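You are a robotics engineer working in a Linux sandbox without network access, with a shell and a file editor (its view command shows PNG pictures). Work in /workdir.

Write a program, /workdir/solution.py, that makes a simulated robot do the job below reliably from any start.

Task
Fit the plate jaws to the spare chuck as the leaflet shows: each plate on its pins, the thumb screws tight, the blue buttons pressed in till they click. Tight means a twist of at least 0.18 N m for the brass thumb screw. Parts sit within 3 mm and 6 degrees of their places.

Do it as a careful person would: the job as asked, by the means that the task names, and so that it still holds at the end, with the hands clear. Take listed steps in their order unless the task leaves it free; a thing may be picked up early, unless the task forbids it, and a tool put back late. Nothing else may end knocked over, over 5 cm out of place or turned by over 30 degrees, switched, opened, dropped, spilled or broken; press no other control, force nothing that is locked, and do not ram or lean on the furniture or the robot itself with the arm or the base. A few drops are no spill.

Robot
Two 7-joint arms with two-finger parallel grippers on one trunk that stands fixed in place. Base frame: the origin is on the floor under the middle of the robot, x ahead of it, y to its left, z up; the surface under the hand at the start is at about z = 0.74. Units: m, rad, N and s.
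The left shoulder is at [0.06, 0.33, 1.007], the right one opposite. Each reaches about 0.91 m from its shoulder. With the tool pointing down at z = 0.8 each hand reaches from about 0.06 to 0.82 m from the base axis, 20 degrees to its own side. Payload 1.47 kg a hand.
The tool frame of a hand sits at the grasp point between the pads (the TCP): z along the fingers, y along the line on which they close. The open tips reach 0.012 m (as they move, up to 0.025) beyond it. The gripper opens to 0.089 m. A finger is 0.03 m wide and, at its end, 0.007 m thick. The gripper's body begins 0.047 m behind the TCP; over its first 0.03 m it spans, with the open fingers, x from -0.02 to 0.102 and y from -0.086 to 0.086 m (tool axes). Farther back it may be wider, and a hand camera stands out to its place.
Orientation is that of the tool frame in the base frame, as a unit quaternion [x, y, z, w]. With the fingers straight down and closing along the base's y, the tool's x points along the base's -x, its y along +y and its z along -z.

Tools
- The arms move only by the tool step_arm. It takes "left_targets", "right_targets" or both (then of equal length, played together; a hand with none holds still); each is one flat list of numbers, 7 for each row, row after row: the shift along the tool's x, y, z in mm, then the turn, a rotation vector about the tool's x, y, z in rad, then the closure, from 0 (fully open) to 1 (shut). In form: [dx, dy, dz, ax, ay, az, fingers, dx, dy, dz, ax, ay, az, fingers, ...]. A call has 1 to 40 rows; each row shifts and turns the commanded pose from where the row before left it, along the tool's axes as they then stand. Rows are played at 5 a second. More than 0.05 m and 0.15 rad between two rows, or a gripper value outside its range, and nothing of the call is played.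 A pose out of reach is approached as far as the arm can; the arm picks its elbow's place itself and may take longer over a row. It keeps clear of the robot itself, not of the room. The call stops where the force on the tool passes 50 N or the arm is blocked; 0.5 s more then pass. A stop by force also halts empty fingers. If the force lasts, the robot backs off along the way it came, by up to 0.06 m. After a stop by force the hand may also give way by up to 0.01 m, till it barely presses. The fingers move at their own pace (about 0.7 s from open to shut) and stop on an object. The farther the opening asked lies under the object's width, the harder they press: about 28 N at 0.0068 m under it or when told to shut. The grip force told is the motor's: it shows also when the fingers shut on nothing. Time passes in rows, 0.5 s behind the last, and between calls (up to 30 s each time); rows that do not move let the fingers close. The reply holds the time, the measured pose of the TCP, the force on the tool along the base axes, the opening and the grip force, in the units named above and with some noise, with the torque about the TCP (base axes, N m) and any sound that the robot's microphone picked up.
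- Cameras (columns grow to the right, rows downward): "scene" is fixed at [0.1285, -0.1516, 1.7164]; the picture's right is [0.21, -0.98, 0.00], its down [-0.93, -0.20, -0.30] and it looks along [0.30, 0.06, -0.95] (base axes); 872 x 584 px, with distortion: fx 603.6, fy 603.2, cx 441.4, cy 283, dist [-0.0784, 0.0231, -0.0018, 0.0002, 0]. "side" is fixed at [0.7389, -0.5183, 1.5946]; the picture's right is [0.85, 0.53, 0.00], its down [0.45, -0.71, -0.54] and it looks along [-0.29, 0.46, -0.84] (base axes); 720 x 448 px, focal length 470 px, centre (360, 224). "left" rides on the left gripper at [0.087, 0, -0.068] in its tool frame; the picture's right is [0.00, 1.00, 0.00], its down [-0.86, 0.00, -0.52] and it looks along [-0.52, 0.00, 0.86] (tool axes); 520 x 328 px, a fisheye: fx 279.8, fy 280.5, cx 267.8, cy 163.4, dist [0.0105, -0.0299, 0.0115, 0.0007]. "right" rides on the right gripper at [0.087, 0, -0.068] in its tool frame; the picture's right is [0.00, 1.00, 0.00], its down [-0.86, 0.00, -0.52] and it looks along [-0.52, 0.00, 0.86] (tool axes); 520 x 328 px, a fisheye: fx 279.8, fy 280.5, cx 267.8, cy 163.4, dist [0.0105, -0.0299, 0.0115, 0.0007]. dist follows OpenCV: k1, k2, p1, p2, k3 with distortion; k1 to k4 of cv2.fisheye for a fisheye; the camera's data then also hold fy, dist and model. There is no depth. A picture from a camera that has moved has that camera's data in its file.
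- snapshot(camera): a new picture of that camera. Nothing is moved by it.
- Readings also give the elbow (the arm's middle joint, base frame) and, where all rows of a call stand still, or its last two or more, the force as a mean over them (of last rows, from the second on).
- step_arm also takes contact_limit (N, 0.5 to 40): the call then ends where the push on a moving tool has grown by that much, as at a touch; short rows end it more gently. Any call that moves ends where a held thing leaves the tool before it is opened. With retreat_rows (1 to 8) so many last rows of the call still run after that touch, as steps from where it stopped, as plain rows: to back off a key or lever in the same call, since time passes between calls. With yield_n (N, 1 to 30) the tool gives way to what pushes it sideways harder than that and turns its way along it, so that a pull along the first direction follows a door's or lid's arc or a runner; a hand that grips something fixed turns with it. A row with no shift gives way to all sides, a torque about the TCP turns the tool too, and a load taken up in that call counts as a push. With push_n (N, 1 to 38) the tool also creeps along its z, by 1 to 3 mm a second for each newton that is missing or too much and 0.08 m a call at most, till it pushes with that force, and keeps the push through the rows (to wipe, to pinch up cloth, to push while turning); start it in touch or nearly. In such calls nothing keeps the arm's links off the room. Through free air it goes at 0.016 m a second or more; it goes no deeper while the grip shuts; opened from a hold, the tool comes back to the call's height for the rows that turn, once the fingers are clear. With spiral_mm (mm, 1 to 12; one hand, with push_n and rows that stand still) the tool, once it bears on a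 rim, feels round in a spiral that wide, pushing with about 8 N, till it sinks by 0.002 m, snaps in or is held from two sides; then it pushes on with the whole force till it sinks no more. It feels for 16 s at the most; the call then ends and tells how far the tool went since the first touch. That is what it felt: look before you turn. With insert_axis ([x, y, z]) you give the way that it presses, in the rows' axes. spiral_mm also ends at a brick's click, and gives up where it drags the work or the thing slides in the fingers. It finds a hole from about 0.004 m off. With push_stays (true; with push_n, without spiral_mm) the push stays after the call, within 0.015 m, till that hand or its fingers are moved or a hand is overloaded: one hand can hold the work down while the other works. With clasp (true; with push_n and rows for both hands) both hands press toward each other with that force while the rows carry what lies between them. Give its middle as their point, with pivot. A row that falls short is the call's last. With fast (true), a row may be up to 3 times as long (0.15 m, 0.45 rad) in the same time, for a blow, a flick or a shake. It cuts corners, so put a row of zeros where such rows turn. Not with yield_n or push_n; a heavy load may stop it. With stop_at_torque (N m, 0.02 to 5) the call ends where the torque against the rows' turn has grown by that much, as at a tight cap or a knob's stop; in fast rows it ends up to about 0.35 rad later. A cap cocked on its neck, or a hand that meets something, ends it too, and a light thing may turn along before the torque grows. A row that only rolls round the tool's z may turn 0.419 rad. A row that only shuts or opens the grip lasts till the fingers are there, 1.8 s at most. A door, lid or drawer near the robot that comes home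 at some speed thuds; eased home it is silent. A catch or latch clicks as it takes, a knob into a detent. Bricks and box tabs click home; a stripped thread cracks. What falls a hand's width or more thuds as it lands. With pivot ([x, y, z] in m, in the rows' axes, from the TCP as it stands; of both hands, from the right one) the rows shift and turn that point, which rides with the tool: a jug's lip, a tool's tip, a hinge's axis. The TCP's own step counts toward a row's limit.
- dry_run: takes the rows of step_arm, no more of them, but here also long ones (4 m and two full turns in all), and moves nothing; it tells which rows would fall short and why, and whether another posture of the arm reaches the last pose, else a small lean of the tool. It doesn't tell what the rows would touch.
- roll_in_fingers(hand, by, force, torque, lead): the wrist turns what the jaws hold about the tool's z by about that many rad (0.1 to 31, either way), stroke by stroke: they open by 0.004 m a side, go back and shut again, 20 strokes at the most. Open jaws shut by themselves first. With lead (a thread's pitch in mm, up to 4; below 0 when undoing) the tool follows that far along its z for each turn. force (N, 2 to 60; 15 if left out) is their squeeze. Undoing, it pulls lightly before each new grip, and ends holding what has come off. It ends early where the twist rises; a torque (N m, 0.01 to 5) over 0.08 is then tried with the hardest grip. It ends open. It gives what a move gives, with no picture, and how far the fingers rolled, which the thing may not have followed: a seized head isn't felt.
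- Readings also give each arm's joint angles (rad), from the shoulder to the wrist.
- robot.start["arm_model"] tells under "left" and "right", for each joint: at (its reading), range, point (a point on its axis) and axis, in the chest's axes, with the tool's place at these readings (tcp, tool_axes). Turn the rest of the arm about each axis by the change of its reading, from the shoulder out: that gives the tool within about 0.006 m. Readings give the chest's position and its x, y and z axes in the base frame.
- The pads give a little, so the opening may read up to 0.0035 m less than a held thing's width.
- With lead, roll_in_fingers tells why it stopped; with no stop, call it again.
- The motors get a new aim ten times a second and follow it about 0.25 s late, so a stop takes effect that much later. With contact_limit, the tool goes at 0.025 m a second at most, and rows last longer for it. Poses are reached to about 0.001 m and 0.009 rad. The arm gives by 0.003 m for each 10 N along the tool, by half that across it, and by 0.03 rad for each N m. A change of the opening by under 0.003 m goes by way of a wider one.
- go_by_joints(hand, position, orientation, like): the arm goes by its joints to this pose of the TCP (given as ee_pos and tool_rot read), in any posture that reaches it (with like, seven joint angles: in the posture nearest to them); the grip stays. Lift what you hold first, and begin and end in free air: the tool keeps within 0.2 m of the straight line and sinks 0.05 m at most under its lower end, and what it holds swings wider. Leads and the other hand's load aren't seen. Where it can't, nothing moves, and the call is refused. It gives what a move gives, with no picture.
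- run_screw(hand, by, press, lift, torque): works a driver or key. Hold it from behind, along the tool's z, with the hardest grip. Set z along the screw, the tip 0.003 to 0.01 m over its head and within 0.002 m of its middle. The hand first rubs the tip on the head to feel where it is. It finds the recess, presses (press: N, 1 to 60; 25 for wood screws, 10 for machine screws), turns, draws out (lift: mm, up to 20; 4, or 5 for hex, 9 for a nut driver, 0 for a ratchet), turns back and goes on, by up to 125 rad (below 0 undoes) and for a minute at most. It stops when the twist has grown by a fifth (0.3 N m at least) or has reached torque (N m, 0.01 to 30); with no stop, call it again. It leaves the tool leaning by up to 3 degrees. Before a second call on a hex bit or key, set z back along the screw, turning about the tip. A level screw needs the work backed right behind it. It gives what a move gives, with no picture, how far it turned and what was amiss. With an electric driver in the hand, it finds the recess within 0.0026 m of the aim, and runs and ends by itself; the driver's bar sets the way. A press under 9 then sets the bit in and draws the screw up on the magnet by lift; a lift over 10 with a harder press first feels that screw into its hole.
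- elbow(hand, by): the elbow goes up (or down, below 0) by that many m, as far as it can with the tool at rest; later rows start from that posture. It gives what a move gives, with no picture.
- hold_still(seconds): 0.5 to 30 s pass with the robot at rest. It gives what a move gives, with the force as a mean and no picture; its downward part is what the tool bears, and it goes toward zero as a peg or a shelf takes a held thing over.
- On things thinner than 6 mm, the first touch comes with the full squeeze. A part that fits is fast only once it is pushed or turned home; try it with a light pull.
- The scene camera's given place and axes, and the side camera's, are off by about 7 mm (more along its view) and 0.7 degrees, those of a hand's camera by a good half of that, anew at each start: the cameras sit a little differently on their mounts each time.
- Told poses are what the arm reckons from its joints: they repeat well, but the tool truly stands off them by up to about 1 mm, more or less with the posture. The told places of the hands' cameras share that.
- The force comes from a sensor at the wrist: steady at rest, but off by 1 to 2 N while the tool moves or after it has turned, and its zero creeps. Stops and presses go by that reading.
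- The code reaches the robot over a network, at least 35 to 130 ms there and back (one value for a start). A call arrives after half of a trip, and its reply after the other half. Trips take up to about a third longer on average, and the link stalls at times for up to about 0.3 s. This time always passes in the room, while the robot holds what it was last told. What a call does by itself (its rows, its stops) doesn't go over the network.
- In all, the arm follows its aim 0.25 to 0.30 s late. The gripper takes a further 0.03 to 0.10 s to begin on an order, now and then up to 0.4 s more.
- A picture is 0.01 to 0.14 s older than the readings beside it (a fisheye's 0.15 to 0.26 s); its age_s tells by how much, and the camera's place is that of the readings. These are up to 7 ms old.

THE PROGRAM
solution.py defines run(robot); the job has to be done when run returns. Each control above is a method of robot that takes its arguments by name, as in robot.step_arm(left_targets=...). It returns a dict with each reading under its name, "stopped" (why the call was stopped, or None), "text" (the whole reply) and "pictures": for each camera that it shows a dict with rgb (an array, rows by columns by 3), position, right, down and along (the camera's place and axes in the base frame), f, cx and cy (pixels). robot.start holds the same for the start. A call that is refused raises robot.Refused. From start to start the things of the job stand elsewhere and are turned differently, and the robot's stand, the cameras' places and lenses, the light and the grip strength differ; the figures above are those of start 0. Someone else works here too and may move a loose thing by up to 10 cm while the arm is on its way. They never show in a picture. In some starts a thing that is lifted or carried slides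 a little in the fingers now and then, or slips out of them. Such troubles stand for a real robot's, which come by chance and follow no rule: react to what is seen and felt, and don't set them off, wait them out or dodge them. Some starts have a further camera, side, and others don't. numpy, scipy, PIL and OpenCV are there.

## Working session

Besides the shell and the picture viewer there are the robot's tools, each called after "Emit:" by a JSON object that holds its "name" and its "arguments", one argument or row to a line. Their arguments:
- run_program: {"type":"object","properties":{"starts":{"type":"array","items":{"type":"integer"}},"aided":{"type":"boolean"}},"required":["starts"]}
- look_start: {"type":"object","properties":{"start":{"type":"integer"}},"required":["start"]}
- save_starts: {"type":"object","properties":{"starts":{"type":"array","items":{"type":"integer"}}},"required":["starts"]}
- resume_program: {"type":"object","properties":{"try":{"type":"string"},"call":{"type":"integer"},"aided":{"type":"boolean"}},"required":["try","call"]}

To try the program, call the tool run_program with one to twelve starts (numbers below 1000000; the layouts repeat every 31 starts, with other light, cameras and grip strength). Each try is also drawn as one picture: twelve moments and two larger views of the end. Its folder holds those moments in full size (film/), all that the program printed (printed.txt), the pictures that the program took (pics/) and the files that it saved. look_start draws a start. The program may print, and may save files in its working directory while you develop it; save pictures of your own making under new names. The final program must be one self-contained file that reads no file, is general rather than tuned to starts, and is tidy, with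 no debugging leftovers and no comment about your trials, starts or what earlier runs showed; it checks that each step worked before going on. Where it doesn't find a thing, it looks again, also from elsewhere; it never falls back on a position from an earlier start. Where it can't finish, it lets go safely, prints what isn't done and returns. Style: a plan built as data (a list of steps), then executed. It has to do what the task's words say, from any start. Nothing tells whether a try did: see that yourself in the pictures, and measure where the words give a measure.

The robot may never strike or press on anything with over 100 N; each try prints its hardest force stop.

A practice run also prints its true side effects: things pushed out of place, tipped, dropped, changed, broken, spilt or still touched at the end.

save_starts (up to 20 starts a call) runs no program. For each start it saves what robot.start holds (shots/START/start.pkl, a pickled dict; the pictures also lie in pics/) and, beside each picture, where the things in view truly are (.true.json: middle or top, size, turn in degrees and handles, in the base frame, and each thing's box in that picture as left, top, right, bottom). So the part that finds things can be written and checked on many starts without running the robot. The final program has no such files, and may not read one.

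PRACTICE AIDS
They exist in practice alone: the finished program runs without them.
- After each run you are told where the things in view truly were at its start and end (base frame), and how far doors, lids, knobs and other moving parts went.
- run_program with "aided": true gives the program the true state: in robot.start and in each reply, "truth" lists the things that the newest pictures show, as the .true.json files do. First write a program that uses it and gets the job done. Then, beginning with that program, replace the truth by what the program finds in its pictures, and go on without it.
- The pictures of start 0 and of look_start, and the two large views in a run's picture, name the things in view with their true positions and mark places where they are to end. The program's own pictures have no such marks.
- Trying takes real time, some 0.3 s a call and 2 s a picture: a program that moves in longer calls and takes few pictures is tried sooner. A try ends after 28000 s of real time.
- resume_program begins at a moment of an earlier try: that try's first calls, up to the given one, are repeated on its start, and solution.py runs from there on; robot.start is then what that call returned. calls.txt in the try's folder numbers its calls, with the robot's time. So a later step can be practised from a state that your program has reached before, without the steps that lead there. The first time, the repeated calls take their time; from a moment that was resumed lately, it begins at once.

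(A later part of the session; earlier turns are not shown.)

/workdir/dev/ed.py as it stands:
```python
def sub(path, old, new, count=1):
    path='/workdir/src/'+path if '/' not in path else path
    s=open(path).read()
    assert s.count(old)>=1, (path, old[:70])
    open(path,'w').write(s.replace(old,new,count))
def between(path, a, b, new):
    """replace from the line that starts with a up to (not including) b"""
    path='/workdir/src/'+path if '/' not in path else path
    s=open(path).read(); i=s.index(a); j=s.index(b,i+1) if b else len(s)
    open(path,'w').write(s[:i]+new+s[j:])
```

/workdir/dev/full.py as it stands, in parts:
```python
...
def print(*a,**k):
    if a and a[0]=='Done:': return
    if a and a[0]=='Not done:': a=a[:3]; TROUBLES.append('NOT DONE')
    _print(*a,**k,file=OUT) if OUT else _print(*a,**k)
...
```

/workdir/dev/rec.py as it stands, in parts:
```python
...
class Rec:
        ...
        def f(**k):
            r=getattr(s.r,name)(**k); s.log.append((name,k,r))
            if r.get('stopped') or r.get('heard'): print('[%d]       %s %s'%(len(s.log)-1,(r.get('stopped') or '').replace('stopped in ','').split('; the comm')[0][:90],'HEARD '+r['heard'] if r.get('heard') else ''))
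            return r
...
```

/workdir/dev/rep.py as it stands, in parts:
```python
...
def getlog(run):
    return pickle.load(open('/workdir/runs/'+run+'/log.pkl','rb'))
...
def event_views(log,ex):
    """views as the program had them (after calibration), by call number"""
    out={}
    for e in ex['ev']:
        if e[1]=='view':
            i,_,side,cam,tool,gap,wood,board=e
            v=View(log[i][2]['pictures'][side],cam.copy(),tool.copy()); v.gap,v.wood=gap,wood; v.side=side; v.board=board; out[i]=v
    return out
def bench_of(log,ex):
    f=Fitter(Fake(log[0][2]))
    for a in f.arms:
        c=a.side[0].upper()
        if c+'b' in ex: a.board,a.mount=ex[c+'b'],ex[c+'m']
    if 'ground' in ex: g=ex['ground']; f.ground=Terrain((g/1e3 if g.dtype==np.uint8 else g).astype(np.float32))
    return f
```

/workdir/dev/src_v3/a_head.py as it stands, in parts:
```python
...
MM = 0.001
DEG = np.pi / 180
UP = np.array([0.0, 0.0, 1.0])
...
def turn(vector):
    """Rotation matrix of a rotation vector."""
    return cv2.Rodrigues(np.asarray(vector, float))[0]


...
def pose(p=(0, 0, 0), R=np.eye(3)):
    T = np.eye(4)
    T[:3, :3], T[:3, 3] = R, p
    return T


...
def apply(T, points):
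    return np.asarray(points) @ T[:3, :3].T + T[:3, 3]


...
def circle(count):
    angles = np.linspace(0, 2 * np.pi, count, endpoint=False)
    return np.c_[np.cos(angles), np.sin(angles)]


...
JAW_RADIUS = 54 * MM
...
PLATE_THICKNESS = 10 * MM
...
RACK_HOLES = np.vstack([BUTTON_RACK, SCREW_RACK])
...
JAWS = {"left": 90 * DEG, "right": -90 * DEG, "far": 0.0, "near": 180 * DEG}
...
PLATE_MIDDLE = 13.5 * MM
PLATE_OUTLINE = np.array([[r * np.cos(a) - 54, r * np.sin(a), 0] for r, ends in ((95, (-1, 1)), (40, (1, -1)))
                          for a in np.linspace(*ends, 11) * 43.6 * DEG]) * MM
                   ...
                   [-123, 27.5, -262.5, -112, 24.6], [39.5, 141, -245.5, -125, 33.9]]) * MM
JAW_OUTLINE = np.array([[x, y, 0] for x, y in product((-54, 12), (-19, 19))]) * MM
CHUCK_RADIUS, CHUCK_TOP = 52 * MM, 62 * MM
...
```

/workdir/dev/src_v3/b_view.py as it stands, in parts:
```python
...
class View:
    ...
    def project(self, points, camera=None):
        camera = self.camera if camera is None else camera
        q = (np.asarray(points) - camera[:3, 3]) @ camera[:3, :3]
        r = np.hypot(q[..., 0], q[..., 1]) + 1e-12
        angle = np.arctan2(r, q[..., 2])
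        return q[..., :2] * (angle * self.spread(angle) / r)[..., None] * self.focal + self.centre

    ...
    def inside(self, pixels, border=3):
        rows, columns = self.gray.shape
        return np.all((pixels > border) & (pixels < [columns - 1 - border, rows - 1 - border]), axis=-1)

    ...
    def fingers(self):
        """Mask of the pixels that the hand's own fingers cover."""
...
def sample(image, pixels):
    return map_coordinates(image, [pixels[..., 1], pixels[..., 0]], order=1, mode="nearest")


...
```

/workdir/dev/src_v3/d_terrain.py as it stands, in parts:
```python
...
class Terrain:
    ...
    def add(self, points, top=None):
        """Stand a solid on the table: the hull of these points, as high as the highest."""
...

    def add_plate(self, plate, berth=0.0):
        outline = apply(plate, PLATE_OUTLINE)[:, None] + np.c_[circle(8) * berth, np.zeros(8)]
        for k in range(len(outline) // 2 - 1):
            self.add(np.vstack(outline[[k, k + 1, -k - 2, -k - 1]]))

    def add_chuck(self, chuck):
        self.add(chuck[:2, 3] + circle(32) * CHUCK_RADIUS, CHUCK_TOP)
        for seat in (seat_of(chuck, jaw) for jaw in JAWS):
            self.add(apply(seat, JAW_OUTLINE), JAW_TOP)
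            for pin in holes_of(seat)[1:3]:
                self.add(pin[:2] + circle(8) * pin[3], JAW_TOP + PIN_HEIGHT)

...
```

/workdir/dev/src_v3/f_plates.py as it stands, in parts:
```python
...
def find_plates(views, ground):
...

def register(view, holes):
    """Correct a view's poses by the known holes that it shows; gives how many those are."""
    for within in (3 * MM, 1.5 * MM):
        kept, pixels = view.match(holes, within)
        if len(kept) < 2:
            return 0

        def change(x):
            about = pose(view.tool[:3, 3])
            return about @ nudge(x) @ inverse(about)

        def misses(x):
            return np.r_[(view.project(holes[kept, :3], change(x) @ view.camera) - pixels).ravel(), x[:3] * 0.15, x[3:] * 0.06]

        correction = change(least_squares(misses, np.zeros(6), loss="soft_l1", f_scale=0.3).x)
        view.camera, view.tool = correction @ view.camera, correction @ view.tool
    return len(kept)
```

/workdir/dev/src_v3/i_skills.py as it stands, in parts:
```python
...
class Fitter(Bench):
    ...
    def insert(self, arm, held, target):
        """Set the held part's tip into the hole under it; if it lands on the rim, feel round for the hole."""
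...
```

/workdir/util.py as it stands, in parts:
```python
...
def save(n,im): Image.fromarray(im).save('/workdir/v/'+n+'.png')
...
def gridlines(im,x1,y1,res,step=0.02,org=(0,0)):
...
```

View /workdir/v/a.png

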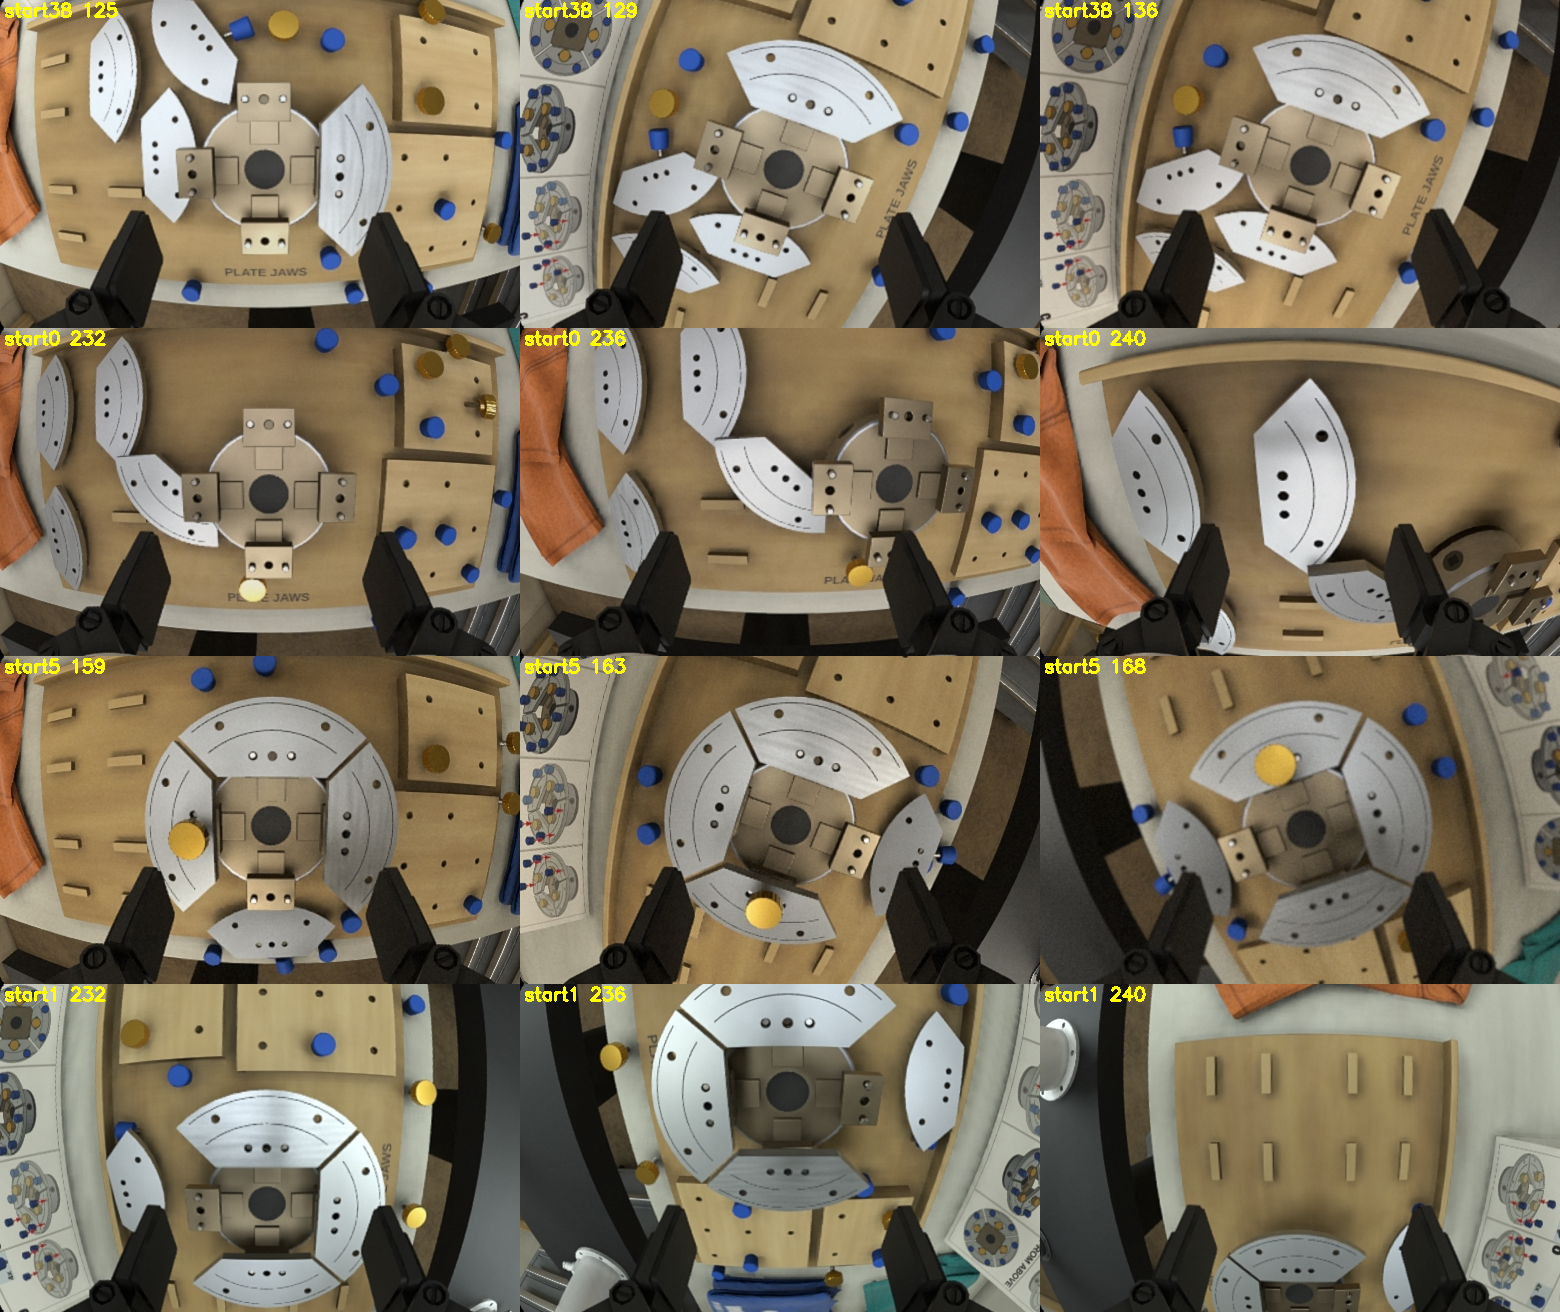

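```bash
cd /workdir && grep -c "carry\|grasp" runs/034_start*/dev.txt; grep -H "left the tool\|TROUBLE" runs/034_start{0,38}/dev.txt | cut -c1-170; python - <<'E'
import sys; sys.path.insert(0,'dev')
from rep import *
log,ex=getlog('034_start1'); V=event_views(log,ex)
v=V[240]
xs,ys=np.arange(150,-130,-0.4),np.arange(290,120,-0.4)
X,Y=np.meshgrid(xs,ys,indexing='ij')
px=v.project(np.stack([X,Y,0*X+20],-1)*1e-3).astype(np.float32)
im=cv2.remap(v.rgb,px[...,0],px[...,1],cv2.INTER_CUBIC)
im=gridlines(im,0.150,0.290,0.0004,0.02)
# plate rectified
log,ex=getlog('034_start11'); V=event_views(log,ex)
ims=[]
for e in ex['ev']:
    if e[1]=='plate' and e[3] is not None and e[3][2,3]<0.04 and e[0] in V:
        v=V[e[0]]; X,Y=np.meshgrid(np.arange(45,-20,-0.2),np.arange(70,-70,-0.2),indexing='ij')
        px=v.project(apply(e[3],np.stack([X,Y,0*X],-1)*1e-3)).astype(np.float32)
        ims.append(cv2.remap(v.rgb,px[...,0],px[...,1],cv2.INTER_CUBIC))
        R,A=np.meshgrid(np.arange(58,96,0.25),np.linspace(-38,38,60)*DEG,indexing='ij')
        g=sample(v.gray,v.project(apply(e[3],np.stack([R*np.cos(A)-54,R*np.sin(A),0*R],-1)*1e-3)))
        prof=np.median(g,axis=1); r=R[:,0]
        print(r[(r<75)][prof[r<75].argmin()], r[(r>80)&(r<93)][prof[(r>80)&(r<93)].argmin()], prof.min().round(), np.median(prof).round())
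p=np.vstack(ims[:2]); p=np.vstack([p,np.zeros((im.shape[0]-p.shape[0],p.shape[1],3),np.uint8)])
save('a',np.hstack([im,p]))
E
```

```text
runs/034_start0/dev.txt:26
runs/034_start1/dev.txt:14
runs/034_start11/dev.txt:36
runs/034_start14/dev.txt:38
runs/034_start38/dev.txt:10
runs/034_start5/dev.txt:10
runs/034_start0/dev.txt:[227]       row 24 (left hand): the held thing left the tool HEARD thud
runs/034_start0/dev.txt:[227] TROUBLE set a plate on the pins of the left jaw: the left arm was stopped in row 24 (left hand): the held thing left the tool; the commanded
runs/034_start0/dev.txt:[289] TROUBLE set a plate on the pins of the near jaw: no plate can be gripped t 630
runs/034_start0/dev.txt:[292] TROUBLE set a plate on the pins of the near jaw: no plate can be gripped t 635
runs/034_start0/dev.txt:[295] TROUBLE set a plate on the pins of the near jaw: no plate can be gripped t 638
runs/034_start0/dev.txt:[298] TROUBLE set a plate on the pins of the near jaw: no plate can be gripped t 640
runs/034_start0/dev.txt:[301] TROUBLE set a plate on the pins of the near jaw: no plate can be gripped t 643
runs/034_start38/dev.txt:[120]       row 18 (left hand): the held thing left the tool HEARD thud, thud
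runs/034_start38/dev.txt:[120] TROUBLE set a plate on the pins of the far jaw: the left arm was stopped in row 18 (left hand): the held thing left the tool; the commanded
runs/034_start38/dev.txt:[164] TROUBLE set a plate on the pins of the far jaw: no plate can be gripped t 304
runs/034_start38/dev.txt:[167] TROUBLE set a plate on the pins of the far jaw: no plate can be gripped t 311
runs/034_start38/dev.txt:[170] TROUBLE set a plate on the pins of the far jaw: no plate can be gripped t 314
runs/034_start38/dev.txt:[173] TROUBLE set a plate on the pins of the far jaw: no plate can be gripped t 316
runs/034_start38/dev.txt:[176] TROUBLE set a plate on the pins of the far jaw: no plate can be gripped t 318
71.5 90.5 110.0 212.0
71.5 90.5 90.0 170.0
71.5 90.5 100.0 208.0
71.5 90.5 96.0 202.0
```

View /workdir/v/a.png

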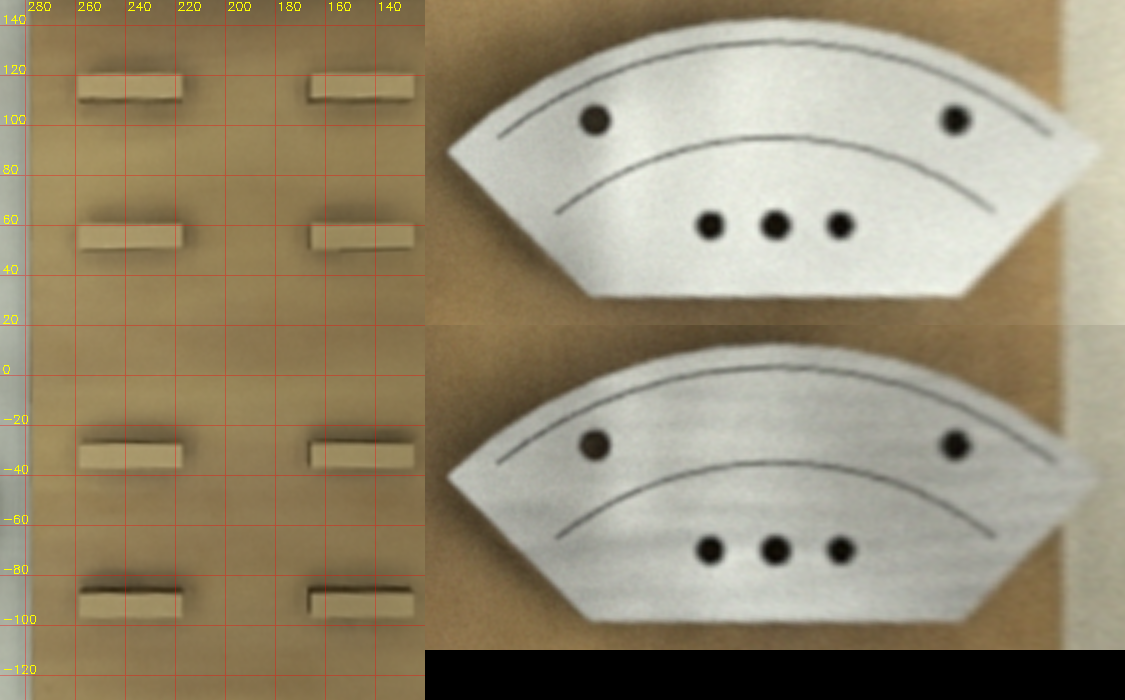

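```bash
cd /workdir && python - <<'E'
import sys; sys.path.insert(0,'dev')
from ed import *
# ---- head
between('a_head.py','PLATE_OUTLINE = np.array','JAW_OUTLINE','''PLATE_GROOVES = (71.5 * MM, 90.5 * MM)
PLATE_OUTLINE = np.array([*([95 * np.cos(a) - 54, 95 * np.sin(a), 0] for a in np.linspace(-43.6, 43.6, 19) * DEG),
                          *np.linspace([14.8, 65.5, 0], [-14, 38, 0], 5, endpoint=False)[1:],
                          *np.linspace([-14, 38, 0], [-14, -38, 0], 10, endpoint=False),
                          *np.linspace([-14, -38, 0], [14.8, -65.5, 0], 5, endpoint=False)]) * MM
PLATE_BODY = np.vstack([PLATE_OUTLINE, PLATE_OUTLINE - PLATE_THICKNESS * UP])
# The poses in which a plate can lie on a pair of wooden rests.
PLATE_RESTS = [pose(np.array([x, y, 30]) * MM, turn(yaw * DEG * UP)) @ pose([-PLATE_MIDDLE, 0, 0])
               for x, y, yaw in product((-62, 86), (145, 238), (-90, 90))]

# The board, its lip, its racks and its rests as x from, x to, y from, y to, top.
BLOCKS = np.array([[-138.5, 169, -280, 280, 12], [161, 169, -280, 280, 34],
                   [-123, 27.5, -262.5, -112, 24.6], [39.5, 141, -245.5, -125, 33.9],
                   *([x - 5, x + 5, y - 20.5, y + 20.5, 20] for x, y in product((-92, -32, 56, 116), (145, 238)))]) * MM
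''')
# ---- terrain
between('d_terrain.py','    def add_plate','    def add_chuck','''    def add_plate(self, plate, berth=0.0):
        outline = apply(plate, PLATE_OUTLINE)
        for strip in np.array_split(outline[np.argsort(outline[:, 2])], 1 + int(np.ptp(outline[:, 2]) / (4 * MM))):
            higher = outline[outline[:, 2] >= strip[0, 2]]
            self.add((higher[:, None, :2] + circle(8) * berth).reshape(-1, 2), strip[-1, 2])

''')
sub('d_terrain.py','''    def add_chuck(self, chuck):
        self.add(chuck[:2, 3] + circle(32) * CHUCK_RADIUS, CHUCK_TOP)
        for seat in (seat_of(chuck, jaw) for jaw in JAWS):''','''    def add_chuck(self, chuck, jaws=JAWS):
        self.add(chuck[:2, 3] + circle(32) * CHUCK_RADIUS, CHUCK_TOP)
        for seat in (seat_of(chuck, jaw) for jaw in jaws):''')
sub('f_plates.py','def register(view','''def groove_depth(view, plate):
    """How much darker than their sides a plate's face is along the grooves; only its top has them."""
    angles, aside = np.linspace(-35, 35, 30)[:, None] * DEG, np.linspace(-3, 3, 25) * MM
    depths = []
    for radii in np.add.outer(PLATE_GROOVES, aside):
        points = np.stack(np.broadcast_arrays(radii * np.cos(angles) - JAW_RADIUS, radii * np.sin(angles), 0), axis=-1)
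        pixels = view.project(apply(plate, points))
        gray = sample(view.gray, pixels)[view.inside(pixels).all(axis=1) & (sample(view.fingers(), pixels).max(axis=1) == 0)]
        depths += list(1 - gray[:, 8:17].min(axis=1) / (np.minimum(gray[:, :6].max(axis=1), gray[:, -6:].max(axis=1)) + 1))
    return np.median(depths or 0)


def register(view''')
E
./build.sh && cat > dev/t30.py <<'E'
import sys; sys.path.insert(0,'dev')
from rep import *
import time
def true_plates(r,B):
    return [((np.array(t['centre'])-B)*1e3,t.get('tilt'),t['yaw']) for t in r['truth'] if 'plate' in t['name']]
for run,groups in (('034_start38',[(125,127,129),(132,134,136,138)]),('034_start0',[(232,),(234,236,238),(240,245)]),('034_start5',[(159,161,163),(166,168,170),(173,175,177,179)]),('034_start1',[(232,234,236),(238,240,243),(302,304,306)])):
    log,ex=getlog(run); V=event_views(log,ex); f=bench_of(log,ex)
    for g in groups:
        views=[V[i] for i in g]
        for v in views: register(v,RACK_HOLES)
        t=time.time(); found=find_plates(views,f.ground)
        tr=true_plates(log[g[-1]][2],ex['Lb'][:3,3])
        print(run,g,'%.1fs'%(time.time()-t))
        for c,tilt,yaw in tr:
            if c[2]>70 or (c[1]>130 and tilt==0): continue
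            m=[p for p in found if np.linalg.norm(apply(p,[PLATE_MIDDLE,0,-0.005])*1e3-c)<15]
            print('   true',c.round(),tilt,yaw,'->',[((apply(p,[PLATE_MIDDLE,0,-0.005])*1e3-c).round(1),round(np.arccos(p[2,2])/DEG,1),np.round([groove_depth(v,p) for v in views],2)) for p in m])
        print('   others',[(int(p[2,3]*1e3),np.round([groove_depth(v,p) for v in views],2).tolist()) for p in found if p[2,3]>0.07 or p[1,3]>0.14][:3])
E
python dev/t30.py
```

```text
034_start38 (125, 127, 129) 0.3s
   true [107.  69.  17.] 180 125.0 -> [(array([-0.5, -1.1,  0.3]), np.float64(0.3), array([0.  , 0.  , 0.01], dtype=float32))]
   true [ 5. 92. 17.] 180 -92.0 -> [(array([-1. , -1.8,  1.3]), np.float64(0.5), array([0.01, 0.01, 0.01], dtype=float32))]
   others [(29, [0.16, 0.0, 0.12]), (82, [0.23000000417232513, 0.1899999976158142, 0.25999999046325684])]
034_start38 (132, 134, 136, 138) 0.3s
   true [107.  69.  17.] 180 125.0 -> [(array([-0.2, -1.3,  0.6]), np.float64(0.1), array([0.01, 0.01, 0.01, 0.01], dtype=float32))]
   true [ 5. 92. 17.] 180 -92.0 -> [(array([-0.7, -1.4,  0.4]), np.float64(0.2), array([0.01, 0.01, 0.01, 0.01], dtype=float32))]
   others [(82, [0.2199999988079071, 0.17000000178813934, 0.27000001072883606, 0.15000000596046448]), (30, [0.15, 0.0, 0.09, 0.2])]
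034_start0 (232,) 0.2s
   true [-13.  95.  27.] 8 136.0 -> []
   others [(30, [0.23000000417232513]), (29, [0.17000000178813934])]
034_start0 (234, 236, 238) 0.3s
   true [-13.  95.  27.] 8 136.0 -> [(array([-0.1,  0.7, -1.2]), np.float64(8.2), array([0.23, 0.21, 0.22], dtype=float32))]
   others [(29, [0.25, 0.28999999165534973, 0.18000000715255737]), (28, [0.23000000417232513, 0.2199999988079071, 0.12999999523162842]), (27, [0.0, 0.17, 0.14])]
034_start0 (240, 245) 0.2s
   true [-15.  97.  17.] 0 141.0 -> []
   others [(30, [0.30000001192092896, 0.10999999940395355]), (30, [0.3499999940395355, -0.0]), (31, [0.18000000715255737, 0.23999999463558197])]
034_start5 (159, 161, 163) 0.2s
   true [-116.   -0.   28.] 157 3.0 -> [(array([ 1. , -1.1, -0.4]), np.float64(21.7), array([0.01, 0.03, 0.02], dtype=float32))]
   others [(82, [0.3499999940395355, 0.28999999165534973, 0.30000001192092896]), (82, [0.28999999165534973, 0.20999999344348907, 0.36000001430511475])]
034_start5 (166, 168, 170) 0.3s
   true [-116.   -0.   28.] 157 3.0 -> [(array([ 0.2, -0.8, -0.8]), np.float64(22.8), array([0.  , 0.01, 0.01], dtype=float32))]
   others [(80, [0.1599999964237213, 0.11999999731779099, 0.1899999976158142]), (80, [0.20000000298023224, 0.17000000178813934, 0.17000000178813934])]
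034_start5 (173, 175, 177, 179) 0.3s
   true [-116.   -0.   28.] 157 3.0 -> [(array([ 0.8, -1. ,  0.5]), np.float64(24.4), array([0.  , 0.01, 0.  , 0.01], dtype=float32))]
   others [(82, [0.20000000298023224, 0.17000000178813934, 0.23000000417232513, 0.17000000178813934]), (81, [0.1599999964237213, 0.09000000357627869, 0.1599999964237213, 0.20999999344348907])]
034_start1 (232, 234, 236) 0.3s
   true [131.   3.  26.] 168 -177.0 -> [(array([ 0.7, -0.1,  0.5]), np.float64(11.7), array([0.  , 0.01, 0.  ], dtype=float32))]
   others [(82, [0.23000000417232513, 0.18000000715255737, 0.25999999046325684]), (81, [0.18000000715255737, 0.23000000417232513, 0.3799999952316284]), (82, [0.28999999165534973, 0.23000000417232513, 0.17000000178813934])]
034_start1 (238, 240, 243) 0.2s
   true [131.   3.  26.] 168 -177.0 -> [(array([ 0.1, -0.3,  0.7]), np.float64(11.8), array([0.  , 0.01, 0.  ]))]
   others [(81, [0.4, 0.18, 0.0]), (82, [0.21, 0.0, 0.0])]
034_start1 (302, 304, 306) 0.0s
   true [131.   3.  26.] 168 -177.0 -> []
   others []
```

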